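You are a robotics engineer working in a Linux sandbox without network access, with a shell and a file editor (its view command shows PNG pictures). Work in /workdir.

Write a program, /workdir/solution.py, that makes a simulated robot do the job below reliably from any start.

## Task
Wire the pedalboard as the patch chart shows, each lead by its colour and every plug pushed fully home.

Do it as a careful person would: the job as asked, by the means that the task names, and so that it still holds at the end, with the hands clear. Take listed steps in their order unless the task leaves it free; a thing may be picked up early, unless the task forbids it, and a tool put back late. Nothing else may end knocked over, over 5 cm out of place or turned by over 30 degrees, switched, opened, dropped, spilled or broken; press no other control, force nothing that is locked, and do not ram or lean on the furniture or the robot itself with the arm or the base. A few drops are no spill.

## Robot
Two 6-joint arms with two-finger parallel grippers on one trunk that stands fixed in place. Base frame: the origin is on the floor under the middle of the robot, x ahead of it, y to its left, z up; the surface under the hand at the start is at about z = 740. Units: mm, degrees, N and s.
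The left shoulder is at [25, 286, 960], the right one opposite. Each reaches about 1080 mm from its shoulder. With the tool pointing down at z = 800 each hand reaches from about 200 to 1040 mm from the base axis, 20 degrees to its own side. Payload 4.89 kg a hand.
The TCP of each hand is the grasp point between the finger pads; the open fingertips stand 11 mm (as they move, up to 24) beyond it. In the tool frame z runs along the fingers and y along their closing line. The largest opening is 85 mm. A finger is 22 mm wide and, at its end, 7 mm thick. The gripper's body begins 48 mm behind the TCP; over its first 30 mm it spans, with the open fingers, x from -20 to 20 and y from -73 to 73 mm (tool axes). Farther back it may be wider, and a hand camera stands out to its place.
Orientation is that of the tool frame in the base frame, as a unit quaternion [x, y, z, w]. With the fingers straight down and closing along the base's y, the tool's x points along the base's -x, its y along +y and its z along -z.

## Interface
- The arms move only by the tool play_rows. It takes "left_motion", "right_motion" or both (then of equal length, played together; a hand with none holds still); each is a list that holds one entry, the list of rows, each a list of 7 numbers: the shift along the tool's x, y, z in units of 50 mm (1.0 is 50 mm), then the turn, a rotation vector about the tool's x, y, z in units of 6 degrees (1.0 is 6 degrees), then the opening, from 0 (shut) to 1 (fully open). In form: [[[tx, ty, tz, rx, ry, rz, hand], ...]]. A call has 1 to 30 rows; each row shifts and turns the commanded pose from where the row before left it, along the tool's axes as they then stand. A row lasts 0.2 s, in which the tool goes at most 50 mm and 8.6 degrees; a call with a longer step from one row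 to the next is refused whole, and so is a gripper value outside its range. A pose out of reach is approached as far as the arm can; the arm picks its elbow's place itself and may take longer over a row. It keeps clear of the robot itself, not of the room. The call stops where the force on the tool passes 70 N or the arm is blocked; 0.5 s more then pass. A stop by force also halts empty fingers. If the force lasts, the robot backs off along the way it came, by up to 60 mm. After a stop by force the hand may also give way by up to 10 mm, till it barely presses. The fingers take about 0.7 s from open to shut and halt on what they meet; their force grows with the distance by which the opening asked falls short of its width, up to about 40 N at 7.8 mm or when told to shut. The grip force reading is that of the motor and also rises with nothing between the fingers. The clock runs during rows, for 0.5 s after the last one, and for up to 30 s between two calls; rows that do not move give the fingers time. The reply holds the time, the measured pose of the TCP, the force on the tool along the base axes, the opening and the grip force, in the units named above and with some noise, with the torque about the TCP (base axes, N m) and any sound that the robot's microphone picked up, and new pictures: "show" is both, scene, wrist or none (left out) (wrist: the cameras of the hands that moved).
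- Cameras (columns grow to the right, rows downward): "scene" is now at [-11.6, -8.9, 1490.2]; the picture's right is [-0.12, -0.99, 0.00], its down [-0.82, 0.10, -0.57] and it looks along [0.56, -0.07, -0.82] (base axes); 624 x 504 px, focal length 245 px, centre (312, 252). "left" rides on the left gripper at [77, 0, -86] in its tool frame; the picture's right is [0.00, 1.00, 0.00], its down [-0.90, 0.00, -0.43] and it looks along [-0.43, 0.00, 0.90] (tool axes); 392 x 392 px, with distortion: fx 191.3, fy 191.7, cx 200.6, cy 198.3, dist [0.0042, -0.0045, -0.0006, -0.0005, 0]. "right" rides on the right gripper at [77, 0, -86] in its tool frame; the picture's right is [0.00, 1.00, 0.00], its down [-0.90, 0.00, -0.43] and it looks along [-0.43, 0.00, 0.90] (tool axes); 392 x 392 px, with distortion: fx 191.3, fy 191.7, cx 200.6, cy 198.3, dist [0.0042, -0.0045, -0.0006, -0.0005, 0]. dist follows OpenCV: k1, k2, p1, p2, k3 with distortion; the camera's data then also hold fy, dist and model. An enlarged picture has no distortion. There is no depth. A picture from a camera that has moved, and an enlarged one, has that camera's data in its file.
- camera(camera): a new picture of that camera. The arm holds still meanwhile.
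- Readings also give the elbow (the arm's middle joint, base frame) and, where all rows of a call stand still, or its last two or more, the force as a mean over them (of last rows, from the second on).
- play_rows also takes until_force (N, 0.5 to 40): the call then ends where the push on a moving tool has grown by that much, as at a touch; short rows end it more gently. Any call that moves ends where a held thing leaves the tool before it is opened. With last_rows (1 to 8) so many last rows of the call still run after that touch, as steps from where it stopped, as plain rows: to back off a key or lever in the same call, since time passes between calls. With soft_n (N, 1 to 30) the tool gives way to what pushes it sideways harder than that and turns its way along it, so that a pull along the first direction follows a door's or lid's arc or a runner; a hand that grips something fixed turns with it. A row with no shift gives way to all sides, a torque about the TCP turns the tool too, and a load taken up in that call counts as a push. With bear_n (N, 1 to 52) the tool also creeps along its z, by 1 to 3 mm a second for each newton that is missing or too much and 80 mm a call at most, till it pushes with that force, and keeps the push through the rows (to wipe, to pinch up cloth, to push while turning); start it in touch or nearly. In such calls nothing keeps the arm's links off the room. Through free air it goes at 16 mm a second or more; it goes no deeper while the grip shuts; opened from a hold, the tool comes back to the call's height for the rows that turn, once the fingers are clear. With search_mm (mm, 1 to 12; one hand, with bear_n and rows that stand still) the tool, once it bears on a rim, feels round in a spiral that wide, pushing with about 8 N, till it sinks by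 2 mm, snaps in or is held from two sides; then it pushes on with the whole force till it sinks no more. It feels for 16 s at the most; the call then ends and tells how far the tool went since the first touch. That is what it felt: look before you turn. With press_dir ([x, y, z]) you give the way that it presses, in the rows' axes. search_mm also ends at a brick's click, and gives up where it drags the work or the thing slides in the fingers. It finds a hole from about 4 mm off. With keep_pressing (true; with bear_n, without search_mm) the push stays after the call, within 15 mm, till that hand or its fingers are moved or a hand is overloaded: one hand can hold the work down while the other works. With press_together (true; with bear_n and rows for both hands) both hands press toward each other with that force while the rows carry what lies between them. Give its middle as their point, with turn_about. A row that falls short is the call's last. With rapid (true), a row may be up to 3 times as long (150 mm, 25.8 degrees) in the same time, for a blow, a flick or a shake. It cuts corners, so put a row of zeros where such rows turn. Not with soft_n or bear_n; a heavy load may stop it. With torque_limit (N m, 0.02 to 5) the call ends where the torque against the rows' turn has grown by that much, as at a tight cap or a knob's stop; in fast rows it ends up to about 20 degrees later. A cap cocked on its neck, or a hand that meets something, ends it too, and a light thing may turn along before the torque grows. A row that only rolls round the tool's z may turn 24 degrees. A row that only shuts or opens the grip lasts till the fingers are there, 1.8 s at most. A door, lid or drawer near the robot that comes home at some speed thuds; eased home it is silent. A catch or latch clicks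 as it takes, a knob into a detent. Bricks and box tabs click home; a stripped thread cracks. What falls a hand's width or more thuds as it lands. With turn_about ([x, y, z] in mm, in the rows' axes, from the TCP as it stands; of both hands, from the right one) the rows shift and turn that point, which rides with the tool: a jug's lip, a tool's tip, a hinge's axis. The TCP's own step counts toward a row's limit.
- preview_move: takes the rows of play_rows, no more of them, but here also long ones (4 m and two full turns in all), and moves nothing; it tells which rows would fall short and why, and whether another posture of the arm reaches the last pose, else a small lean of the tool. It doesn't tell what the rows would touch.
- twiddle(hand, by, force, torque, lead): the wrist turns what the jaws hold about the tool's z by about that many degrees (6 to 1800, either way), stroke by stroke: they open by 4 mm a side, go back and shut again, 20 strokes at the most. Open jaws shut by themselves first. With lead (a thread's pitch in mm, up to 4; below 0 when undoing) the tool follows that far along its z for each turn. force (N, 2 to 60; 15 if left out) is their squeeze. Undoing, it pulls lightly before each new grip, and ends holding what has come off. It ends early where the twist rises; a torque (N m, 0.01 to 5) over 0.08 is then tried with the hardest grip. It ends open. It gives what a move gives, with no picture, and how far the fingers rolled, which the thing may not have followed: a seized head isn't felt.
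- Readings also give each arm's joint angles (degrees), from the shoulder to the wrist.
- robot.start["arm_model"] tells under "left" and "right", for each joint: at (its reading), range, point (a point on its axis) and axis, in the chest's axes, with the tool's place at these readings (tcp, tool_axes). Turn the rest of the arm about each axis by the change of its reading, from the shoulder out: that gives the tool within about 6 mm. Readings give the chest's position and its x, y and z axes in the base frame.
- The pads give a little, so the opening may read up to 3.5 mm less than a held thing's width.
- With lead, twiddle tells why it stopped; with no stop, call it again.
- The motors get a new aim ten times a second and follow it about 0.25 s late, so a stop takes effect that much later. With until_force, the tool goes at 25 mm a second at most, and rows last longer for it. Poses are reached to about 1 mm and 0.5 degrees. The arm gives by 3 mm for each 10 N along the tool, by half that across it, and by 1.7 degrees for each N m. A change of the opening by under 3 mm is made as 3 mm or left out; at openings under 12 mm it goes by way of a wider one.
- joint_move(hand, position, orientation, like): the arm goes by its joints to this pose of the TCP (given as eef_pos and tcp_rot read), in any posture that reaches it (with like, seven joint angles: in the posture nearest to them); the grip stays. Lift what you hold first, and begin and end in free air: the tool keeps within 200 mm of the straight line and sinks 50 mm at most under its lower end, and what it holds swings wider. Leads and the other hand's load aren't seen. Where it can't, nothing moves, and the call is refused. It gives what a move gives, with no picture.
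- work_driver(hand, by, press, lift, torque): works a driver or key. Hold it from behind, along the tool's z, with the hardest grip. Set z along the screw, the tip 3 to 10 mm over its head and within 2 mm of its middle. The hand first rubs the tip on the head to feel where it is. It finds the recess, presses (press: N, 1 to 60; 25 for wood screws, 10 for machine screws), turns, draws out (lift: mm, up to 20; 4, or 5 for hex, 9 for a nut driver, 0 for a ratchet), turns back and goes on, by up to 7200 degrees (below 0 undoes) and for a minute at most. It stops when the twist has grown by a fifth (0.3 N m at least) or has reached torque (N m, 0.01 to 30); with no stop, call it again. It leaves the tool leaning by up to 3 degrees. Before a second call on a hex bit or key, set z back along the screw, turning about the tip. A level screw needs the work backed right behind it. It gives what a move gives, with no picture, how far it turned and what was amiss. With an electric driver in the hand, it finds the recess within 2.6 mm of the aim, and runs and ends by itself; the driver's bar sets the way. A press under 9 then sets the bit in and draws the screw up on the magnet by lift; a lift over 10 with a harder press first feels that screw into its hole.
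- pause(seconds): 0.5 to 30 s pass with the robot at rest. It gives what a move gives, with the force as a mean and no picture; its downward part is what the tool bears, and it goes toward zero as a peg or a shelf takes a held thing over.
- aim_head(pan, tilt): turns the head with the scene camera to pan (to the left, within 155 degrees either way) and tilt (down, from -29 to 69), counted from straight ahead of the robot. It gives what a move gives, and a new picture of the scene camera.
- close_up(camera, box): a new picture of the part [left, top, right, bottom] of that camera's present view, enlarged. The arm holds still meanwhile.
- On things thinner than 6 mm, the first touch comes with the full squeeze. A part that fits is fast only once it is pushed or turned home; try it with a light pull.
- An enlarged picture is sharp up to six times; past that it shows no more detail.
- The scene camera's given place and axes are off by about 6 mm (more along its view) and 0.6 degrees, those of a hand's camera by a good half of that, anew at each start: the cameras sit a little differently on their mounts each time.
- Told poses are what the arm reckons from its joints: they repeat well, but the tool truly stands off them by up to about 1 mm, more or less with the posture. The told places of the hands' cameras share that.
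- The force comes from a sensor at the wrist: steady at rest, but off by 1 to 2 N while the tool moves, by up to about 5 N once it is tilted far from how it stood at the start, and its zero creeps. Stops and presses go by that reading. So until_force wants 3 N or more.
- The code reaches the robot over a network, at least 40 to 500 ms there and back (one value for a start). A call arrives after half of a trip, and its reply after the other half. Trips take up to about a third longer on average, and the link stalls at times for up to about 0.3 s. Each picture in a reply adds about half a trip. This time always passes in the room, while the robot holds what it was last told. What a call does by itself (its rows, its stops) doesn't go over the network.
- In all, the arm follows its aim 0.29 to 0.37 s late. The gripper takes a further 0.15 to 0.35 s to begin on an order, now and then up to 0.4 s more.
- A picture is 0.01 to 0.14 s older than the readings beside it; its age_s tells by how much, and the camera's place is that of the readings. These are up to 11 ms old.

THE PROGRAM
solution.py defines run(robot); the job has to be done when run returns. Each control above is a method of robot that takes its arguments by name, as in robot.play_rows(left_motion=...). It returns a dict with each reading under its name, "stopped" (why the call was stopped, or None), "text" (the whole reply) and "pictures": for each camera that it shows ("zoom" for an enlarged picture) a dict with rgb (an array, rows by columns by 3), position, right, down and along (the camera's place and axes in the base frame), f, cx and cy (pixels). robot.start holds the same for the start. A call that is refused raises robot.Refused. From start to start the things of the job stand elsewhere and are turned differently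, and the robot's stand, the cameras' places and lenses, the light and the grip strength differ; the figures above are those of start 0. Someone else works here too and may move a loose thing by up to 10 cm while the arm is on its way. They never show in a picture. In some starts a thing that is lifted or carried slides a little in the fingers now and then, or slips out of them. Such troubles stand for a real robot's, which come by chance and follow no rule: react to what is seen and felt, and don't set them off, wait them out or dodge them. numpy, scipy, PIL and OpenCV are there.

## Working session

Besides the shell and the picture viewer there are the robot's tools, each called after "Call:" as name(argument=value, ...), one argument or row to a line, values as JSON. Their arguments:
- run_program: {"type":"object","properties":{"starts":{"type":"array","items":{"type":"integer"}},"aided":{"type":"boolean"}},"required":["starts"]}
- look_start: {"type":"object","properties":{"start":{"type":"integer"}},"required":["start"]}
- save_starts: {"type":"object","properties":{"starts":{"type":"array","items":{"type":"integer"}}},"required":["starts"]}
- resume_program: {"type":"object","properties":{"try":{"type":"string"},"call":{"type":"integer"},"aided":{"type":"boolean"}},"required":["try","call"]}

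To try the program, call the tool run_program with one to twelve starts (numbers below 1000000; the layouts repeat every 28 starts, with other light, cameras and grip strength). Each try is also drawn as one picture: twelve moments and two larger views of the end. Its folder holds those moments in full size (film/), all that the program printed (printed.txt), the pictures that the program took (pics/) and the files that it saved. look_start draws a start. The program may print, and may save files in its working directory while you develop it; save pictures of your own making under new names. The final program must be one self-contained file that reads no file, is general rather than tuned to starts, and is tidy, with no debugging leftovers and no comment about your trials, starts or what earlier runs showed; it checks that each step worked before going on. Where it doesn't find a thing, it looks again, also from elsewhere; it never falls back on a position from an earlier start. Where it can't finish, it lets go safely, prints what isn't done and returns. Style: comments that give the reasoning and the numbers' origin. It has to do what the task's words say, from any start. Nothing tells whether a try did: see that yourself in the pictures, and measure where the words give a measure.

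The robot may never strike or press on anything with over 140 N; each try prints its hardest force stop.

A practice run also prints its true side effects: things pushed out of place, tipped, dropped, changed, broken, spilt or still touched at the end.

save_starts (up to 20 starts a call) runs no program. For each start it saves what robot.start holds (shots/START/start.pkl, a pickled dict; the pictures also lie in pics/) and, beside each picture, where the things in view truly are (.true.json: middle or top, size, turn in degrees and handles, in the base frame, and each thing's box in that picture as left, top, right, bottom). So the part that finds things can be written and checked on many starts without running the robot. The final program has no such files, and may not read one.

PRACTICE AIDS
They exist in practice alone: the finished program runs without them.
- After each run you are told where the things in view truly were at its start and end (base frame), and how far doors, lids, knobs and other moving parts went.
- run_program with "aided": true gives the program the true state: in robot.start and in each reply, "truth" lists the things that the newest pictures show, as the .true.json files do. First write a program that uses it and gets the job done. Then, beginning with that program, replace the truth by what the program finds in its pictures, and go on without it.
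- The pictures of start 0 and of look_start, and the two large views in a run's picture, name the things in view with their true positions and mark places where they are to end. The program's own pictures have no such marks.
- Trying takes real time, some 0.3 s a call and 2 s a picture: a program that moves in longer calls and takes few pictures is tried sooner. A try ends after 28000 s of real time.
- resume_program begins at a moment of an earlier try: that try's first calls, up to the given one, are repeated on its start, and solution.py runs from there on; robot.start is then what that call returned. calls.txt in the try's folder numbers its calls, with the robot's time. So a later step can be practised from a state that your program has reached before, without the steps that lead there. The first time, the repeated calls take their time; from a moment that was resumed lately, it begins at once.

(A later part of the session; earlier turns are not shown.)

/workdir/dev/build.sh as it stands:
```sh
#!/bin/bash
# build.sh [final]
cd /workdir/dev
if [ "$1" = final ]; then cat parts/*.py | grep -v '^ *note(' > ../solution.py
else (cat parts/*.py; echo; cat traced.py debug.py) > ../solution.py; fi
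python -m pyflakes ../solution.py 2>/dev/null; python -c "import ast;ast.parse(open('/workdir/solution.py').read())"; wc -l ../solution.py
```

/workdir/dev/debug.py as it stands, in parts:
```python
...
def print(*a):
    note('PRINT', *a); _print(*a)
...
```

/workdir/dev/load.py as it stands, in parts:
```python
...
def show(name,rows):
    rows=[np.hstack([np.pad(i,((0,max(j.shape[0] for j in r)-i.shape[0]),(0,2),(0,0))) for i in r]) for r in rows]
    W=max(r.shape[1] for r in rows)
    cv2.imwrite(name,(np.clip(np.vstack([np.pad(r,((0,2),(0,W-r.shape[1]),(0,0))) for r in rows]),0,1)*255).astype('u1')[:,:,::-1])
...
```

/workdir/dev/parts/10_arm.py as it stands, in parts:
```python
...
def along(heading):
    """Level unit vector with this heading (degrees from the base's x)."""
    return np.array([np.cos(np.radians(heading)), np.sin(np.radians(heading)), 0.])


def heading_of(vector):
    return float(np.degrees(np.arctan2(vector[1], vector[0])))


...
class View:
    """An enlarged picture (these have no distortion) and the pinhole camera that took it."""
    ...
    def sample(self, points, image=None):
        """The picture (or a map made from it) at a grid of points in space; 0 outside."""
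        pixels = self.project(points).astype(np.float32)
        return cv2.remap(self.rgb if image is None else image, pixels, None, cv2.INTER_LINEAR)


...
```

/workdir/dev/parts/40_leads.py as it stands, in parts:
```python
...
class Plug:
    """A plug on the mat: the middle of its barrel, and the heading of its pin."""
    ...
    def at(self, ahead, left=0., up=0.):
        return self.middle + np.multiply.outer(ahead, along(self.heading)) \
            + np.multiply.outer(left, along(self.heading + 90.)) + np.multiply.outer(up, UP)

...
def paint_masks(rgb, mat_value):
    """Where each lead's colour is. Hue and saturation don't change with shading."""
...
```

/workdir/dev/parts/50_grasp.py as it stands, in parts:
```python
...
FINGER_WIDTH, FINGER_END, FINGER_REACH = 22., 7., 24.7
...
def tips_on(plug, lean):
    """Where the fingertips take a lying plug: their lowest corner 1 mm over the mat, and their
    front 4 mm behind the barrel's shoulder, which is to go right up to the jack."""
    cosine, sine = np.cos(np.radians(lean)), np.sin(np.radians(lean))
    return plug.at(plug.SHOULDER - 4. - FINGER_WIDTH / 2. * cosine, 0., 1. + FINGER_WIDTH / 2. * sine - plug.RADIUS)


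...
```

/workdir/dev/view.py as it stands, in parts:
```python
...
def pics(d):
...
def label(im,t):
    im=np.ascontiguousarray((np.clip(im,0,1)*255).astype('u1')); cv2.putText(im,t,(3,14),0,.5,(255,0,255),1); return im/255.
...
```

View /workdir/dev/t.png

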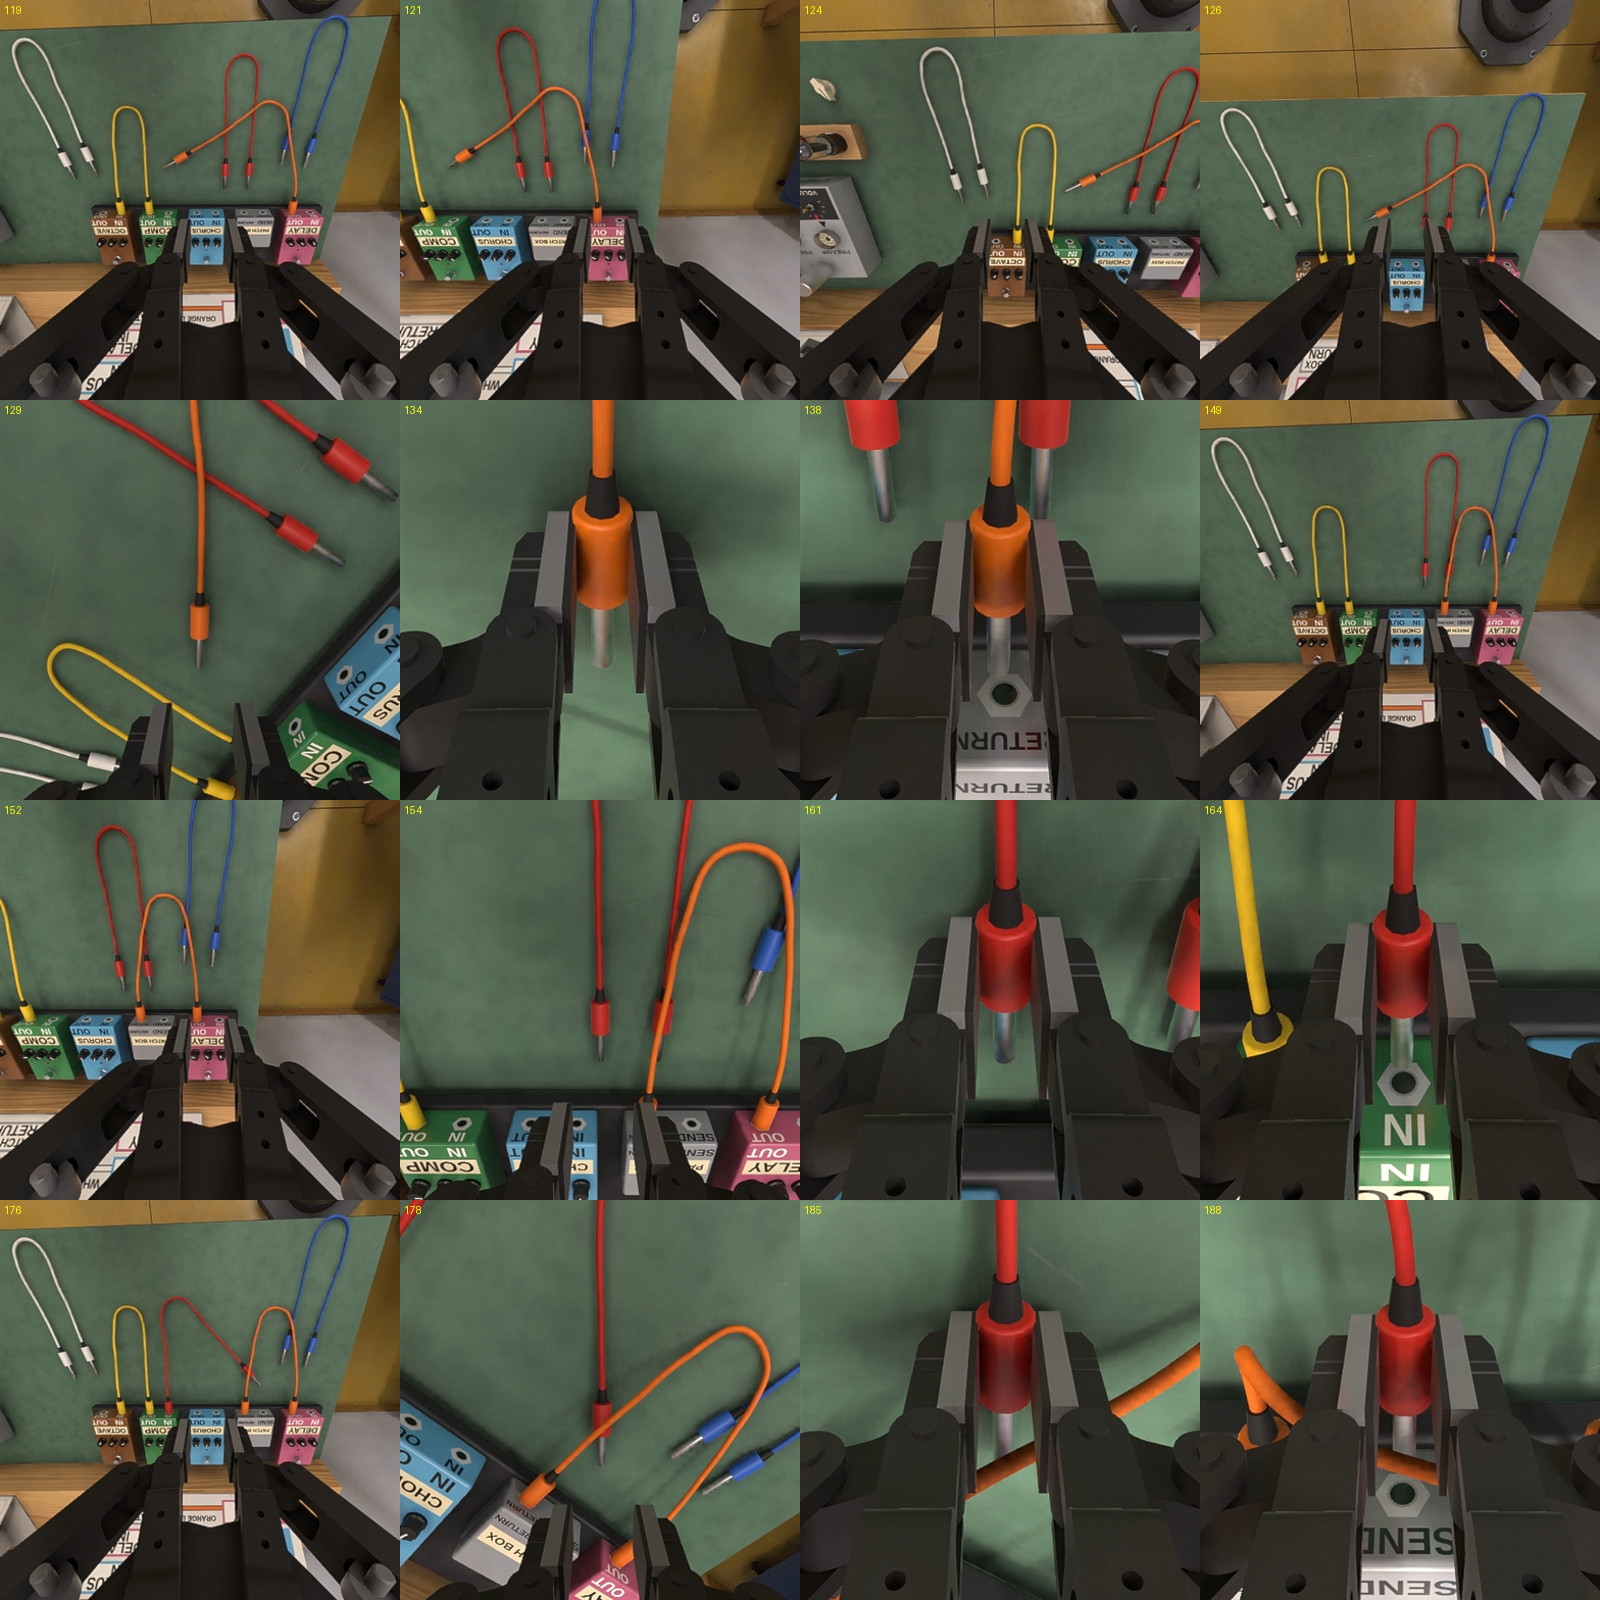

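```bash
cd /workdir/dev; cat view.py; cat parts/40_leads.py parts/45_close.py; sed -n 150,242p parts/10_arm.py
```

```text
# view.py RUNDIR kind [first last]   kind: survey | hover | hand | all
exec(open("/workdir/dev/load.py").read())
def pics(d):
    L=pickle.load(open(d+'/log.pkl','rb'))
    for i,e in enumerate(L):
        if 'right_eef_pos' in e['reply']: last=e['reply']
        else: e['reply']={**last,**e['reply']}
        z=e['reply']['pictures'].get('zoom')
        if z is None or not e['state']: continue
        z=dict(z); z['rgb']=cv2.imdecode(z['rgb'],1)
        mid,hd,mount,bench,plugged=e['state']
        yield i+1,[w.split(':')[0] for w in e['where']],View(z,mount),Board(mid,hd),bench,plugged,e
def label(im,t):
    im=np.ascontiguousarray((np.clip(im,0,1)*255).astype('u1')); cv2.putText(im,t,(3,14),0,.5,(255,0,255),1); return im/255.
if __name__=='__main__':
    out=[]; kind=sys.argv[1]
    for spec in sys.argv[2:]:
      d,*rng=spec.split(':'); d='/workdir/runs/'+d.replace('_','_start'); lo,hi=(map(int,rng) if rng else (0,9999))
      for i,w,v,b,bench,plugged,e in pics(d):
        if not lo<=i<=hi: continue
        k='survey' if ('look_down' in w or w[:3]==['picture','survey','work'] or w[:2]==['picture','survey']) else 'hover' if ('plan_grasp' in w or 'hover' in w or 'look_over' in w) else 'head' if v.rgb.shape[1]>400 else 'hand'
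        if k!=kind and kind!='all' or k=='head': continue
        if k=='survey': im=v.sample(grid(b.at(0,0,-37),b.right,-b.inward,np.arange(-380,380,1.6),np.arange(-70,340,1.6)))
        else: im=cv2.resize(v.rgb[::-1,::-1],None,fx=.8,fy=.8,interpolation=cv2.INTER_AREA) if 0 else cv2.resize(v.rgb[::-1],None,fx=.8,fy=.8,interpolation=cv2.INTER_AREA)[:,::-1]
        out.append(label(im,'%s #%d'%(d.split('start')[-1],i)))
    n=4 if kind in('survey','all') else 6
    show('/workdir/dev/t.png',[out[i:i+n] for i in range(0,len(out),n)])


# ---------------------------------------------------------------- the leads

class Plug:
    """A plug on the mat: the middle of its barrel, and the heading of its pin."""

    # From the barrel's middle: the barrel is 26 x 14 mm, the pin ends 42 ahead, the boot 24 behind.
    RADIUS, SHOULDER, TIP, BOOT = 7., 13., 42., -24.

    def __init__(self, colour, middle, heading, score=1.):
        self.colour, self.middle, self.heading, self.score = colour, middle, heading, score

    @property
    def clear(self):
        """A plug in plain view scores about 1, a crossing of cables up to 0.7."""
        return self.score > 0.76

    def at(self, ahead, left=0., up=0.):
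        return self.middle + np.multiply.outer(ahead, along(self.heading)) \
            + np.multiply.outer(left, along(self.heading + 90.)) + np.multiply.outer(up, UP)

    def room_at(self, points):
        """Level distance to the plug's outline, below zero inside it."""
        ahead, left = ((points - self.middle) @ along(self.heading + turn) for turn in (0., 90.))
        room = np.inf
        for back, front, radius in ((-self.SHOULDER, self.SHOULDER, self.RADIUS), (self.BOOT, self.TIP, 3.5)):
            beyond = np.array([np.maximum(back - ahead, ahead - front), np.abs(left) - radius])
            room = np.minimum(room, np.hypot(*np.maximum(beyond, 0.)) + np.minimum(beyond.max(axis=0), 0.))
        return room


class Stretch(Plug):
    """A short stretch of a cable, which can be taken like a thin plug."""

    RADIUS, SHOULDER = 3., 15.


def patch(aheads, lefts):
    """Points (ahead, left) that fill a rectangle."""
    return np.array(list(itertools.product(aheads, lefts)), float)


def paint_masks(rgb, mat_value):
    """Where each lead's colour is. Hue and saturation don't change with shading."""
    hue, saturation, value = hsv_of(rgb)
    misses = np.abs(wrap(hue - np.array(list(LEAD_HUES.values()))[:, None, None]))
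    vivid = (saturation > 0.45) & (misses.min(axis=0) < 17.) & (value > 0.5 * mat_value)
    masks = {colour: vivid & (misses.argmin(axis=0) == k) for k, colour in enumerate(LEAD_HUES)}
    masks['white'] = (saturation < 0.2) & (value > 1.35 * mat_value)
    return masks


class TopView:
    """A picture of the mat, redrawn from above at 1 mm a pixel at the height of a lying plug."""

    def __init__(self, view, board, middle, half_width, half_depth, bench):
        self.view, self.board = view, board
        middle = np.r_[middle[:2], bench + Plug.RADIUS]
        self.points = grid(middle, board.right, -board.inward,
                           np.arange(-half_width, half_width), np.arange(-half_depth, half_depth))
        self.rgb = view.sample(self.points)
        self.seen = view.sample(self.points, np.ones(view.rgb.shape[:2], np.float32)) > 0.99
        # The mat's brightness, smoothed over 40 mm, is the measure for light and dark.
        green, value = self.seen & greenish(self.rgb), self.rgb.max(axis=2)
        weight = green.astype(np.float32) + 1e-3
        typical = np.median(value[green]) if green.any() else 0.4
        mat_value = cv2.blur(np.where(green, value, typical).astype(np.float32) * weight, (81, 81)) \
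            / cv2.blur(weight, (81, 81))
        self.paint = {colour: mask & self.seen for colour, mask in paint_masks(self.rgb, mat_value).items()}
        self.dark = np.clip(2. * (0.85 - value / mat_value), 0., 1.) * self.seen
        self.mat = green & (value > 0.4 * mat_value) & (value < 1.35 * mat_value)
        # The floor and the pedals have the leads' colours too. Plugs are sought on the bench only:
        # there, closing over 30 mm leaves mat, and the board doesn't hide it.
        bench = cv2.morphologyEx(self.mat.astype(np.uint8), cv2.MORPH_OPEN, np.ones((5, 5)))
        bench = cv2.morphologyEx(bench, cv2.MORPH_CLOSE, np.ones((71, 71)))
        corners = [board.at(*(middle + half * signs))
                   for middle, half in Board.BLOCKS for signs in itertools.product((-1., 1.), repeat=3)]
        self.bench = (bench > 0) & ~self.shade(np.array(corners))

    def pixels(self, points):
        """Where points appear; those that stand higher do so farther from the camera."""
        rays, corner = points - self.view.place, self.points[0, 0] - self.view.place
        return (rays * corner[2] / rays[..., 2:] - corner) @ np.column_stack([self.board.right, -self.board.inward])

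    def shade(self, corners):
        """The pixels that a convex body with these corners covers."""
        hull = cv2.convexHull(np.round(self.pixels(corners)).astype(np.int32))
        return cv2.fillConvexPoly(np.zeros(self.seen.shape, np.uint8), hull, 1) > 0

    def sample(self, image, points):
        pixels = self.pixels(points).astype(np.float32)
        found = cv2.remap(image.astype(np.float32), pixels.reshape(-1, pixels.shape[-2], 2), None, cv2.INTER_LINEAR)
        return found.reshape(pixels.shape[:-1])

    def plugs(self, colour):
        """The plugs of this colour, best first: a thick patch of paint with a black boot and the
        cable at one end. Other leads may hide some of it."""
        paint = cv2.GaussianBlur(self.paint[colour].astype(np.float32), (0, 0), 0.8)
        others = np.any([mask for name, mask in self.paint.items() if name != colour], axis=0)
        parts = [(paint, patch(np.arange(-12., 13., 2.), np.arange(-6., 7., 2.)), 1.),
                 (others, patch(np.arange(-12., 13., 2.), np.arange(-6., 7., 2.)), 0.3),
                 (paint, patch(np.arange(-12., 13., 3.), (-9., -8., 8., 9.)), -0.4),
                 (paint, patch((-16., -14.5, 14.5, 16.), np.arange(-6., 7., 2.)), -0.4),
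                 (self.dark, patch(np.arange(-22., -14., 2.), (-2., 0., 2.)), 0.3),
                 (paint, patch(np.arange(-34., -25., 2.), (-1., 1.)), 0.15),
                 (paint, patch(np.arange(18., 40., 3.), (-1., 1.)), -0.3),
                 (self.mat, patch(np.arange(16., 40., 2.), (-2., 0., 2.)), -0.15)]

        def best_near(middle, heading, shifts, turns):
            poses = np.array(list(itertools.product(shifts, shifts, turns)))
            middles = middle + np.c_[poses[:, :2], np.zeros(len(poses))]
            ahead, left = (np.array([along(heading + turn + side) for turn in poses[:, 2]]) for side in (0., 90.))
            score = sum(weight * self.sample(image, middles[:, None] + spots[:, :1] * ahead[:, None]
                                             + spots[:, 1:] * left[:, None]).mean(axis=1)
                        for image, spots, weight in parts)
            # The leads are laid out with their pins toward the board; that decides where both ends are hidden.
            score += 0.05 * (ahead @ self.board.inward - 1.)
            k = score.argmax()
            return middles[k], heading + poses[k, 2], score[k]

        # A cable is 5 mm thick and fills little of a blur that a barrel fills.
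        thick = cv2.GaussianBlur(paint, (0, 0), 5.)
        found = []
        peaks = (thick == cv2.dilate(thick, np.ones((11, 11)))) & (thick > 0.48) & (thick < 0.99) & self.bench
        for row, column in np.argwhere(peaks):
            middle, heading, _ = best_near(self.points[row, column], 0., (-6., -3., 0., 3., 6.), np.arange(0., 360., 15.))
            middle, heading, _ = best_near(middle, heading, np.arange(-3., 4.), np.arange(-9., 10., 3.))
            found.append(Plug(colour, *best_near(middle, heading, np.arange(-0.8, 0.9, 0.4), np.arange(-2., 3.))))
        plugs = []
        for plug in sorted(found, key=lambda plug: -plug.score):
            if plug.score > 0.6 and all(other.room_at(plug.at(np.array([-10., 10.]))).min() > 4. for other in plugs):
                plugs.append(plug)
        return plugs

    def cable(self, plug):
        """The plug's cable for up to 150 mm, a stretch every 5 mm. Looking 20 mm ahead bridges
        the places where another cable lies over it."""
        paint = cv2.GaussianBlur(self.paint[plug.colour].astype(np.float32), (0, 0), 1.5)
        point, heading, stretches = plug.at(plug.BOOT), plug.heading, []
        turns, aheads = np.arange(-30., 31., 5.), np.arange(4., 21., 4.)
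        for _ in range(30):
            lines = point - aheads[:, None] * np.array([along(heading + turn) for turn in turns])[:, None]
            scores = self.sample(paint, lines) @ (1. / aheads) / np.sum(1. / aheads) - 0.003 * np.abs(turns)
            if scores.max() < 0.1:
                break
            heading += turns[scores.argmax()]
            point = point - 5. * along(heading)
            stretches.append(Stretch(plug.colour, point + (Stretch.RADIUS - plug.RADIUS) * UP, heading))
        return stretches


def plug_shift(view, plug, reach=9.):
    """Find a plug close to its supposed place, seen from behind and above, by the contrast across
    its outline. Returns how far ahead its boot is seen, how far to the left, and how much longer
    than it is its barrel seems; None if no plug of that colour is there."""
    ahead = along(plug.heading)
    left = np.cross(view.place - plug.middle, ahead)
    left /= np.linalg.norm(left)
    axes = np.array([ahead, left, np.cross(ahead, left)])

    def ring(station, radius, angles):
        """Points round the plug's axis, on both sides; angle 0 faces the camera."""
        angles = np.radians(np.r_[angles, np.negative(angles)])
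        return np.column_stack([np.full_like(angles, station), radius * np.sin(angles), radius * np.cos(angles)])

    def colours(spots, shifts):
        return view.sample(plug.middle + (shifts[:, None] + spots) @ axes)

    def contrast(outer, inner, shifts):
        """Relative to the brightness, so that it counts the same in the hand's shadow."""
        outer, inner = colours(outer, shifts), colours(inner, shifts)
        return (outer - inner) / (outer.max(axis=2) + inner.max(axis=2) + 0.1)[..., None]

    def peak(shifts, score):
        weight = np.maximum(score - 0.9 * score.max(), 0.)
        return weight @ shifts / weight.sum()

    # The black boot is 8 mm thick at the barrel and 6 at its end; all round it is lighter.
    boot = [np.vstack([ring(-plug.SHOULDER, 4. + side, np.arange(5., 90., 10.)), ring(-17., 3.6 + side, [90.]),
                       ring(-19., 3.4 + side, [90.]), ring(-21., 3.3 + side, [90.]),
                       ring(plug.BOOT - side * 1.5, 2.8, [10., 30.])]) for side in (0.9, -0.9)]
    shifts = np.array(list(itertools.product(np.arange(-reach, reach, 0.25), np.arange(-4., 4.1, 0.25), [0.])))
    score = contrast(*boot, shifts).max(axis=2).mean(axis=1)
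    if score.max() < 0.2:
        return None
    rear = peak(shifts, score)
    barrel = colours(np.vstack([ring(station, 7., [10., 25.]) for station in np.arange(-11., 10., 2.)]), rear[None])
    if paint_masks(barrel, 0.3 * np.median(barrel.max(axis=2)))[plug.colour].mean() < 0.4:
        return None
    shoulder = [ring(plug.SHOULDER + side, plug.RADIUS, np.arange(5., 60., 7.)) for side in (1., -1.)]
    shifts = rear + np.outer(np.arange(-7., 6., 0.1), [1., 0., 0.])
    front = peak(shifts, np.sqrt(np.linalg.norm(contrast(*shoulder, shifts), axis=2)).mean(axis=1))
    # Blur adds 0.2 mm to the barrel.
    return np.r_[rear[:2], front[0] - rear[0] - 0.2]


def plug_dip(view, plug, longer):
    """A stiff cable often tips a lying plug onto its pin; seen from behind, its barrel then seems
    shorter. Returns the dip (degrees; below zero if the pin points up), how much higher the plug's
    middle lay for it, and how far ahead that alone makes the boot seem."""
    behind, over = ((plug.middle - view.place) @ axis for axis in (along(plug.heading), -UP))
    # It rocks on the barrel's rim, which lifts its middle by about 10 mm a radian.
    lift = -10. * np.sign(longer)
    # The boot is seen by edges about 17 mm behind the middle and 2 over it, the shoulder 13 ahead and 6 over.
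    boot, shoulder = (up + (lift - ahead) * (behind + ahead) / (over - up) for ahead, up in ((-17., 2.), (13., 6.)))
    dip = longer / (shoulder - boot)
    return np.degrees(dip), lift * dip, boot * dip
    def __init__(self, picture, mount=np.zeros(6), gain=1.):
        # An overexposed channel stays at its top, whatever its gain.
        self.rgb = np.clip(picture['rgb'] * gain / 255., picture['rgb'] > 250, 1.).astype(np.float32)
        self.f, self.middle = picture['f'], np.array([picture['cx'], picture['cy']])
        self.told = (np.array(picture['position']),
                     np.column_stack([picture['right'], picture['down'], picture['along']]))
        self.remount(mount)

    def remount(self, mount):
        """Correct the told pose by a shift (mm) and a turn (degrees) in the camera's axes."""
        place, axes = self.told
        self.place = place + axes @ mount[:3]
        self.axes = axes @ Rotation.from_rotvec(mount[3:], degrees=True).as_matrix()

    def project(self, points):
        seen = (points - self.place) @ self.axes
        return self.middle + self.f * seen[..., :2] / np.maximum(seen[..., 2:], 1e-3)

    def on_plane(self, pixels, point, normal):
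        flat = (np.asarray(pixels, float) - self.middle) / self.f
        rays = np.concatenate([flat, np.ones_like(flat[..., :1])], axis=-1) @ self.axes.T
        return self.place + rays * ((point - self.place) @ normal / (rays @ normal))[..., None]

    def sample(self, points, image=None):
        """The picture (or a map made from it) at a grid of points in space; 0 outside."""
        pixels = self.project(points).astype(np.float32)
        return cv2.remap(self.rgb if image is None else image, pixels, None, cv2.INTER_LINEAR)


class Camera:
    """Takes enlarged pictures of places in the room."""

    def __init__(self, robot, name):
        self.robot, self.name = robot, name
        self.mount, self.gain = np.zeros(6), 1.
        self.whole = View(robot.start['pictures'][name])

    def picture(self, pixel, zoom):
        size = np.array(self.whole.rgb.shape[1::-1])
        span = np.round(size / zoom)
        corner = np.clip(np.round(pixel - span / 2.), 0, size - span)
        reply = self.robot.close_up(camera=self.name, box=[int(k) for k in (*corner, *(corner + span))])
        return View(reply['pictures']['zoom'], self.mount, self.gain)

    def look(self, point, zoom):
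        return self.picture(self.whole.project(point), zoom)

    def balance(self, bench):
        """Lamps and cameras tint the pictures by up to 12 % a channel. The mat shows how: it is
        the largest green thing on the bench before the robot."""
        points = grid(np.array([1000., 250., bench]), along(-90.), along(180.), *[np.arange(0., 600., 5.)] * 2)
        rgb = self.picture(self.whole.middle, 1.).sample(points)
        mat = rgb[greenish(rgb)]
        if len(mat) > 1000:
            colour = np.median(mat, axis=0)
            self.gain *= MAT_COLOUR * colour[1] / colour


class HandCamera(Camera):
    def __init__(self, robot, arm):
        super().__init__(robot, arm.side)
        self.arm = arm
        self.offset = arm.axes.T @ (self.whole.place - arm.tcp)
        self.turn = arm.axes.T @ self.whole.axes

    def look(self, point, zoom):
        self.whole.told = self.arm.tcp + self.arm.axes @ self.offset, self.arm.axes @ self.turn
        self.whole.remount(self.mount)
        return super().look(point, zoom)

    def pose_at(self, place, heading, lean):
        """The tool pose that puts the camera at this place."""
        return place - tool_axes(heading, lean) @ self.offset, heading, lean


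def grid(origin, across, down, columns, rows):
    """Points of a plane, laid out like the pixels of a picture."""
    return origin + np.asarray(columns)[None, :, None] * across + np.asarray(rows)[:, None, None] * down


def hsv_of(rgb):
    return np.moveaxis(cv2.cvtColor(np.ascontiguousarray(rgb, np.float32), cv2.COLOR_RGB2HSV), -1, 0)


def greenish(rgb):
    hue, saturation, _ = hsv_of(rgb)
    return (hue > 85.) & (hue < 185.) & (saturation > 0.1) & (saturation < 0.5)


def blobs(mask, least):
    """The pixels (column, row) of each connected patch of at least that area."""
    count, labels, stats, _ = cv2.connectedComponentsWithStats(mask.astype(np.uint8))
    return [np.argwhere(labels == k)[:, ::-1] for k in range(1, count) if stats[k, cv2.CC_STAT_AREA] >= least]
```

```bash
cd /workdir/dev; cat debug.py traced.py; cat odd.py; ls ../runs | tr '\n' ' '; df -h /workdir | tail -1; nproc
```

```text
# ======== practice logging (not part of the final program)
import pickle as _pk, sys as _sys, traceback as _tb, time as _time
np.set_printoptions(suppress=True, precision=1, linewidth=200)
_LOG, _TXT, _T = [], open('log.txt', 'w'), [0.]
def _fmt(x):
    if isinstance(x, (float, np.floating)): return '%.1f' % x
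    if isinstance(x, (tuple, list)): return '(' + ' '.join(map(_fmt, x)) + ')'
    if isinstance(x, Plug): return '%s@%s/%.0f/%.2f' % (x.colour, _W[0].board.local(x.middle)[:2].round(), wrap(x.heading - _W[0].board.heading), x.score)
    if isinstance(x, Grasp): return 'Grasp(%s lean %.0f room %.1f open %.1f aside %.1f entry %s)' % (_fmt(x.thing), x.lean, x.room, x.opening, np.linalg.norm(x.aside), None if x.entry is None else x.entry.round())
    if isinstance(x, (TopView, View, Board)): return type(x).__name__
    return str(x)
def note(*a):
    _TXT.write('%6.1f #%d ' % (_T[0], len(_LOG)) + ' '.join(map(_fmt, a)) + '\n'); _TXT.flush()
_print = print
def print(*a):
    note('PRINT', *a); _print(*a)
_W = []
def _trace(cls, name):
    f = getattr(cls, name)
    def g(self, *a, **k):
        if not _W: _W.append(self)
        r = f(self, *a, **k); note(name, '->', r); return r
    setattr(cls, name, g)
for _n in TRACED:
    if hasattr(Wiring, _n): _trace(Wiring, _n)
class _Proxy:
    def __init__(s, robot): s.r, s.start, s.Refused = robot, robot.start, robot.Refused
    def __getattr__(s, name):
        def call(**k):
            r = getattr(s.r, name)(**k); _T[0] = r.get('t', _T[0])
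            fr, where = _sys._getframe(1), []
            while fr and fr.f_code.co_name != 'run':
                if fr.f_code.co_name not in ('g', 'play', '<lambda>'): where.append('%s:%d' % (fr.f_code.co_name, fr.f_lineno))
                fr = fr.f_back
            w = _W[0] if _W else None
            keep = {a: b for a, b in r.items() if not a.startswith('left')}
            if 'zoom' in r.get('pictures', {}):
                z = dict(r['pictures']['zoom']); z['rgb'] = cv2.imencode('.png', z['rgb'])[1]; keep['pictures'] = {'zoom': z}
            else: keep['pictures'] = {}
            _LOG.append(dict(name=name, args=k, where=where, reply=keep, state=w and w.board and (w.board.middle, w.board.heading, w.eye.mount, w.bench, set(w.plugged))))
            if name == 'play_rows' and 'right_motion' in k:
                extra = [l[:70] for l in r['text'].split('\n') if l.startswith(('heard', 'stopped'))]
                p = np.array(r['right_eef_pos'])
                note('   ', '<'.join(where[:3]), w.board.local(p) if w and w.board else p, 'F', np.array(r['right_wrist_force']) @ (np.column_stack([w.board.right, w.board.inward, UP]) if w and w.board else np.eye(3)), 'gap', r['right_finger_gap'], *extra)
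            return r
        return call
_run = run
def run(robot):
    try: _run(_Proxy(robot))
    except Exception: note(_tb.format_exc()); _print(_tb.format_exc()[-600:])
    finally:
        note('cpu', _time.process_time()); _pk.dump(_LOG, open('log.pkl', 'wb')); _pk.dump(dict(robot.start), open('start.pkl', 'wb'))
TRACED = ['measure_board','feel_bench','find_plugs','choose']
# odd.py RUN : only the irregular steps
import subprocess,sys,re
for l in subprocess.run(['python','res.py']+sys.argv[1:],capture_output=True,text=True).stdout.split('\n'):
    if l.startswith('=='): print(l); continue
    if 'measure_board' in l and len(l)<30: continue
    if 'check' in l:
        v=[abs(float(x)) for x in re.search(r'\((.*?)\)',l)[1].split()]
        print(l[:150] if max(v)>.7 else '',end='\n' if max(v)>.7 else ''); continue
    l=re.sub(r'<search (\S+?)>',r'search\1',l)
    if re.search(r'<|mv|None|p38|nograsp|Trace|Error',l): print(re.sub(r' h\[[^\]]*\]','',re.sub(r'Grasp\(.*?>','>',l))[:260])
002_start1 004_start0 005_start0 006_start0 007_start0 008_start12 008_start15 008_start16 008_start18 008_start22 008_start6 008_start8 008_start9 009_start0 009_start1 009_start3 009_start8 010_start0 011_start1 011_start12 011_start15 011_start22 011_start3 011_start9 012_start3 013_start22 014_start1 014_start10 014_start12 014_start18 014_start2 014_start22 014_start7 014_start8 015_start18 016_start11 016_start13 016_start14 016_start17 016_start19 016_start20 016_start21 016_start23 016_start24 016_start25 016_start4 016_start5 017_start60 017_start61 017_start65 017_start68 017_start71 017_start74 017_start75 017_start76 017_start78 017_start80 017_start82 017_start83 018_start74 019_start74 020_start102 020_start105 020_start106 020_start107 020_start109 020_start110 020_start84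 020_start87 020_start93 020_start96 020_start98 020_start99 021_start200 021_start201 021_start202 021_start203 021_start204 021_start205 021_start206 021_start207 021_start208 021_start209 021_start210 021_start211 /dev/vda        252G  4.4G   77G   6% /
2
```

```bash
cd /workdir/dev; ./build.sh >/dev/null; cat load.py; cat > t_pin.py <<'E'
exec(open("view.py").read().split("if __name__")[0])
import glob
rows=[]
for d in sorted(glob.glob('/workdir/runs/0[12]*')):
    if not os.path.exists(d+'/log.pkl') or d.split('/')[-1]<'014': continue
    try: P=list(pics(d))
    except Exception as ex: print(d,ex); continue
    for i,w,v,b,bench,plugged,e in P:
        if 'see_hold' not in w: continue
        r=e['reply']; tcp=np.array(r['right_eef_pos']); ax=Rotation.from_quat(r['right_tcp_rot']).as_matrix()
        hd=heading_of(ax[:,1])-90; lean=np.degrees(np.arctan2(ax[:,2]@along(hd),-ax[2,2]))
        tips=tcp+FINGER_REACH*ax[:,2]; p=Plug('x',np.zeros(3),hd); p.middle=tips-tips_on(p,lean)
        im=v.sample(p.at(*np.meshgrid(np.arange(-12,10,1.),np.arange(-3,3.1,1)),6.))
        m=paint_masks(im,.3*np.median(im.max(axis=2))); col=max(m,key=lambda c:m[c].mean())
        rows.append((d.split('/')[-1],i,'line_up' in w,col,plugged,p,v))
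pickle.dump([(a,b,c,d,e,(p.middle,p.heading),(cv2.imencode('.png',(v.rgb*255).round().astype('u1'))[1],v.f,v.middle,v.place,v.axes)) for a,b,c,d,e,p,v in rows],open('pin.pkl','wb')); print(len(rows))
E
timeout 550 python t_pin.py; ./build.sh final
```

```text
import glob, pickle, os, sys, time
for _f in sorted(glob.glob('/workdir/dev/parts/*.py')): exec(compile(open(_f).read(),_f,'exec'))
np.set_printoptions(suppress=True,linewidth=200,precision=2)
def show(name,rows):
    rows=[np.hstack([np.pad(i,((0,max(j.shape[0] for j in r)-i.shape[0]),(0,2),(0,0))) for i in r]) for r in rows]
    W=max(r.shape[1] for r in rows)
    cv2.imwrite(name,(np.clip(np.vstack([np.pad(r,((0,2),(0,W-r.shape[1]),(0,0))) for r in rows]),0,1)*255).astype('u1')[:,:,::-1])
def note(*a): pass
932
1490 ../solution.py
```

```bash
cd /workdir/dev; cat > t_pin2.py <<'E'
exec(open("view.py").read().split("if __name__")[0])
W={2:'red',6:'red',7:'yellow',8:'yellow',9:'blue',4:'blue',5:'white',0:'white',1:'orange',3:'orange'}
out=[]
for run,i,lu,col,plugged,(mid,hd),(png,f,c,pl,ax) in pickle.load(open('pin.pkl','rb')):
    v=View.__new__(View); v.rgb=(cv2.imdecode(png,1)/255.).astype('f4'); v.f,v.middle,v.place,v.axes=f,c,pl,ax
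    p=Plug(col,mid,hd)
    im=v.sample(p.at(*np.meshgrid(np.arange(17,42,.5),np.arange(-2,2.1,.5)),3.))
    bar=v.sample(p.at(*np.meshgrid(np.arange(-10,8,1.),np.arange(-3,3.1,1)),6.))
    m=paint_masks(im,.4*np.median(bar.max(axis=2)))
    sc={k:m[k].sum(axis=1).min()*.5 for k in m if k!=col}
    k=max(sc,key=sc.get)
    k2=max((k for k in sc if k!='white'),key=sc.get)
    if sc[k2]>0.4 : out.append((sc[k2],run,i,lu,col,k2,v))
    elif sc[k]>0.4 and 'white' in [W[j] for j in plugged]: out.append((sc[k],run,i,lu,col,k,v))
out.sort(key=lambda o:-o[0]); print(len(out))
for o in out: print(o[:6])
ims=[label(cv2.resize(o[6].rgb,None,fx=.5,fy=.5,interpolation=cv2.INTER_AREA),'%s %d %s'%(o[1].replace('_start','_'),o[2],'LU' if o[3] else '')) for o in out[:48]]
show('t.png',[ims[i:i+8] for i in range(0,len(ims),8)])
E
timeout 500 python t_pin2.py
```

```text
88
(np.float64(25.0), '014_start18', 269, True, 'red', 'white')
(np.float64(25.0), '020_start96', 302, False, 'blue', 'white')
(np.float64(22.5), '020_start98', 273, False, 'blue', 'white')
(np.float64(20.5), '014_start7', 255, False, 'blue', 'white')
(np.float64(20.0), '017_start78', 227, False, 'blue', 'white')
(np.float64(18.0), '016_start23', 189, False, 'blue', 'white')
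(np.float64(17.0), '014_start18', 246, False, 'blue', 'white')
(np.float64(14.0), '016_start21', 214, True, 'blue', 'white')
(np.float64(12.5), '020_start107', 204, False, 'blue', 'white')
(np.float64(11.0), '016_start14', 235, True, 'blue', 'white')
(np.float64(10.5), '017_start78', 210, True, 'blue', 'white')
(np.float64(10.0), '014_start18', 225, False, 'blue', 'white')
(np.float64(10.0), '017_start61', 232, False, 'blue', 'white')
(np.float64(9.5), '017_start68', 249, True, 'blue', 'white')
(np.float64(8.0), '020_start96', 264, True, 'blue', 'white')
(np.float64(7.5), '016_start5', 219, False, 'blue', 'white')
(np.float64(7.5), '016_start5', 222, True, 'blue', 'white')
(np.float64(7.5), '017_start75', 134, False, 'red', 'orange')
(np.float64(7.5), '020_start110', 278, True, 'white', 'red')
(np.float64(7.0), '014_start18', 249, True, 'blue', 'white')
(np.float64(7.0), '014_start2', 217, False, 'blue', 'white')
(np.float64(7.0), '017_start75', 137, True, 'red', 'orange')
(np.float64(6.5), '014_start18', 373, True, 'red', 'white')
(np.float64(6.0), '020_start87', 234, False, 'blue', 'white')
(np.float64(5.5), '014_start18', 228, True, 'blue', 'white')
(np.float64(5.0), '014_start18', 266, False, 'red', 'white')
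(np.float64(5.0), '014_start7', 149, False, 'red', 'orange')
(np.float64(5.0), '017_start68', 269, True, 'blue', 'white')
(np.float64(5.0), '020_start87', 237, True, 'blue', 'white')
(np.float64(4.0), '014_start2', 200, True, 'blue', 'white')
(np.float64(4.0), '014_start2', 220, True, 'blue', 'white')
(np.float64(4.0), '014_start7', 258, True, 'blue', 'white')
(np.float64(4.0), '020_start87', 257, True, 'blue', 'white')
(np.float64(3.5), '020_start98', 251, False, 'blue', 'white')
(np.float64(3.0), '014_start18', 358, True, 'red', 'white')
(np.float64(3.0), '020_start102', 125, False, 'red', 'orange')
(np.float64(3.0), '020_start107', 207, True, 'blue', 'white')
(np.float64(2.5), '016_start11', 39, True, 'yellow', 'orange')
(np.float64(2.5), '016_start14', 252, False, 'blue', 'white')
(np.float64(2.5), '016_start23', 192, True, 'blue', 'white')
(np.float64(2.5), '016_start25', 152, False, 'red', 'orange')
(np.float64(2.5), '017_start60', 143, False, 'red', 'blue')
(np.float64(2.5), '017_start78', 230, True, 'blue', 'white')
(np.float64(2.5), '020_start105', 42, True, 'yellow', 'orange')
(np.float64(2.0), '014_start12', 241, True, 'blue', 'white')
(np.float64(2.0), '017_start68', 214, True, 'white', 'red')
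(np.float64(1.5), '014_start12', 243, True, 'blue', 'orange')
(np.float64(1.5), '016_start25', 39, True, 'yellow', 'orange')
(np.float64(1.5), '017_start68', 266, False, 'blue', 'white')
(np.float64(1.5), '020_start105', 229, False, 'blue', 'white')
(np.float64(1.5), '020_start107', 226, False, 'blue', 'white')
(np.float64(1.5), '020_start87', 254, False, 'blue', 'white')
(np.float64(1.5), '020_start96', 307, True, 'blue', 'white')
(np.float64(1.5), '020_start98', 254, True, 'blue', 'white')
(np.float64(1.0), '014_start1', 133, False, 'red', 'blue')
(np.float64(1.0), '014_start2', 197, False, 'blue', 'white')
(np.float64(1.0), '014_start22', 234, True, 'blue', 'orange')
(np.float64(1.0), '016_start13', 174, True, 'blue', 'orange')
(np.float64(1.0), '016_start14', 255, True, 'blue', 'orange')
(np.float64(1.0), '016_start20', 255, True, 'blue', 'orange')
(np.float64(1.0), '017_start61', 214, True, 'blue', 'white')
(np.float64(1.0), '017_start75', 176, True, 'blue', 'orange')
(np.float64(1.0), '019_start74', 128, True, 'red', 'yellow')
(np.float64(1.0), '020_start105', 232, True, 'blue', 'orange')
(np.float64(1.0), '020_start106', 45, True, 'yellow', 'orange')
(np.float64(1.0), '020_start107', 229, True, 'blue', 'white')
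(np.float64(1.0), '020_start93', 248, True, 'blue', 'orange')
(np.float64(1.0), '020_start98', 42, True, 'yellow', 'orange')
(np.float64(0.5), '014_start10', 39, True, 'yellow', 'orange')
(np.float64(0.5), '014_start12', 39, True, 'yellow', 'orange')
(np.float64(0.5), '014_start18', 378, True, 'red', 'white')
(np.float64(0.5), '016_start13', 39, True, 'yellow', 'orange')
(np.float64(0.5), '016_start17', 173, True, 'blue', 'orange')
(np.float64(0.5), '016_start19', 39, True, 'yellow', 'orange')
(np.float64(0.5), '016_start19', 175, True, 'blue', 'orange')
(np.float64(0.5), '016_start21', 211, False, 'blue', 'white')
(np.float64(0.5), '016_start23', 212, True, 'blue', 'white')
(np.float64(0.5), '016_start4', 98, False, 'red', 'blue')
(np.float64(0.5), '016_start5', 243, True, 'blue', 'white')
(np.float64(0.5), '017_start61', 39, True, 'yellow', 'orange')
(np.float64(0.5), '017_start61', 211, False, 'blue', 'white')
(np.float64(0.5), '017_start68', 246, False, 'blue', 'white')
(np.float64(0.5), '017_start71', 182, True, 'blue', 'orange')
(np.float64(0.5), '017_start75', 39, True, 'yellow', 'orange')
(np.float64(0.5), '017_start82', 179, True, 'blue', 'orange')
(np.float64(0.5), '020_start106', 94, True, 'orange', 'red')
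(np.float64(0.5), '020_start96', 305, True, 'blue', 'white')
(np.float64(0.5), '020_start98', 276, True, 'blue', 'white')
```

View /workdir/dev/t.png

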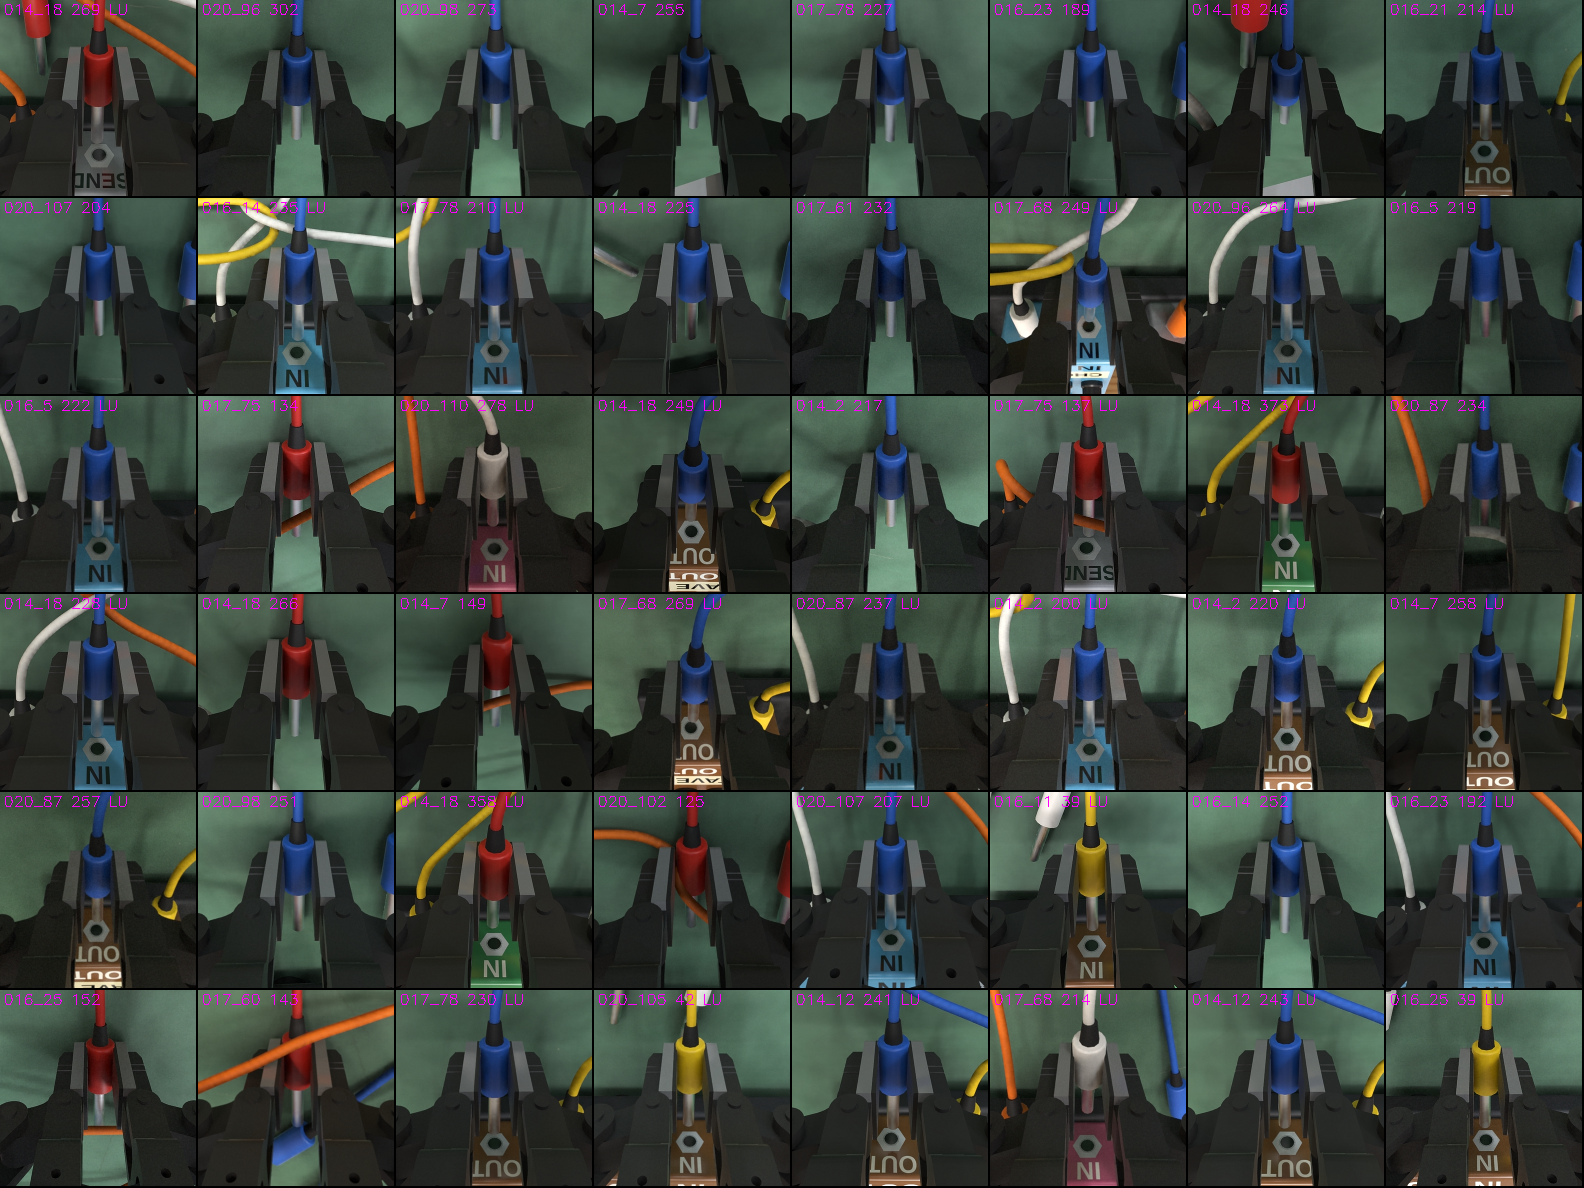

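Call:
save_starts(
  starts=[204],
)

```text
shots/204: start.pkl, pics/000_scene.true.json, pics/000_right.true.json, pics/000_left.true.json
```

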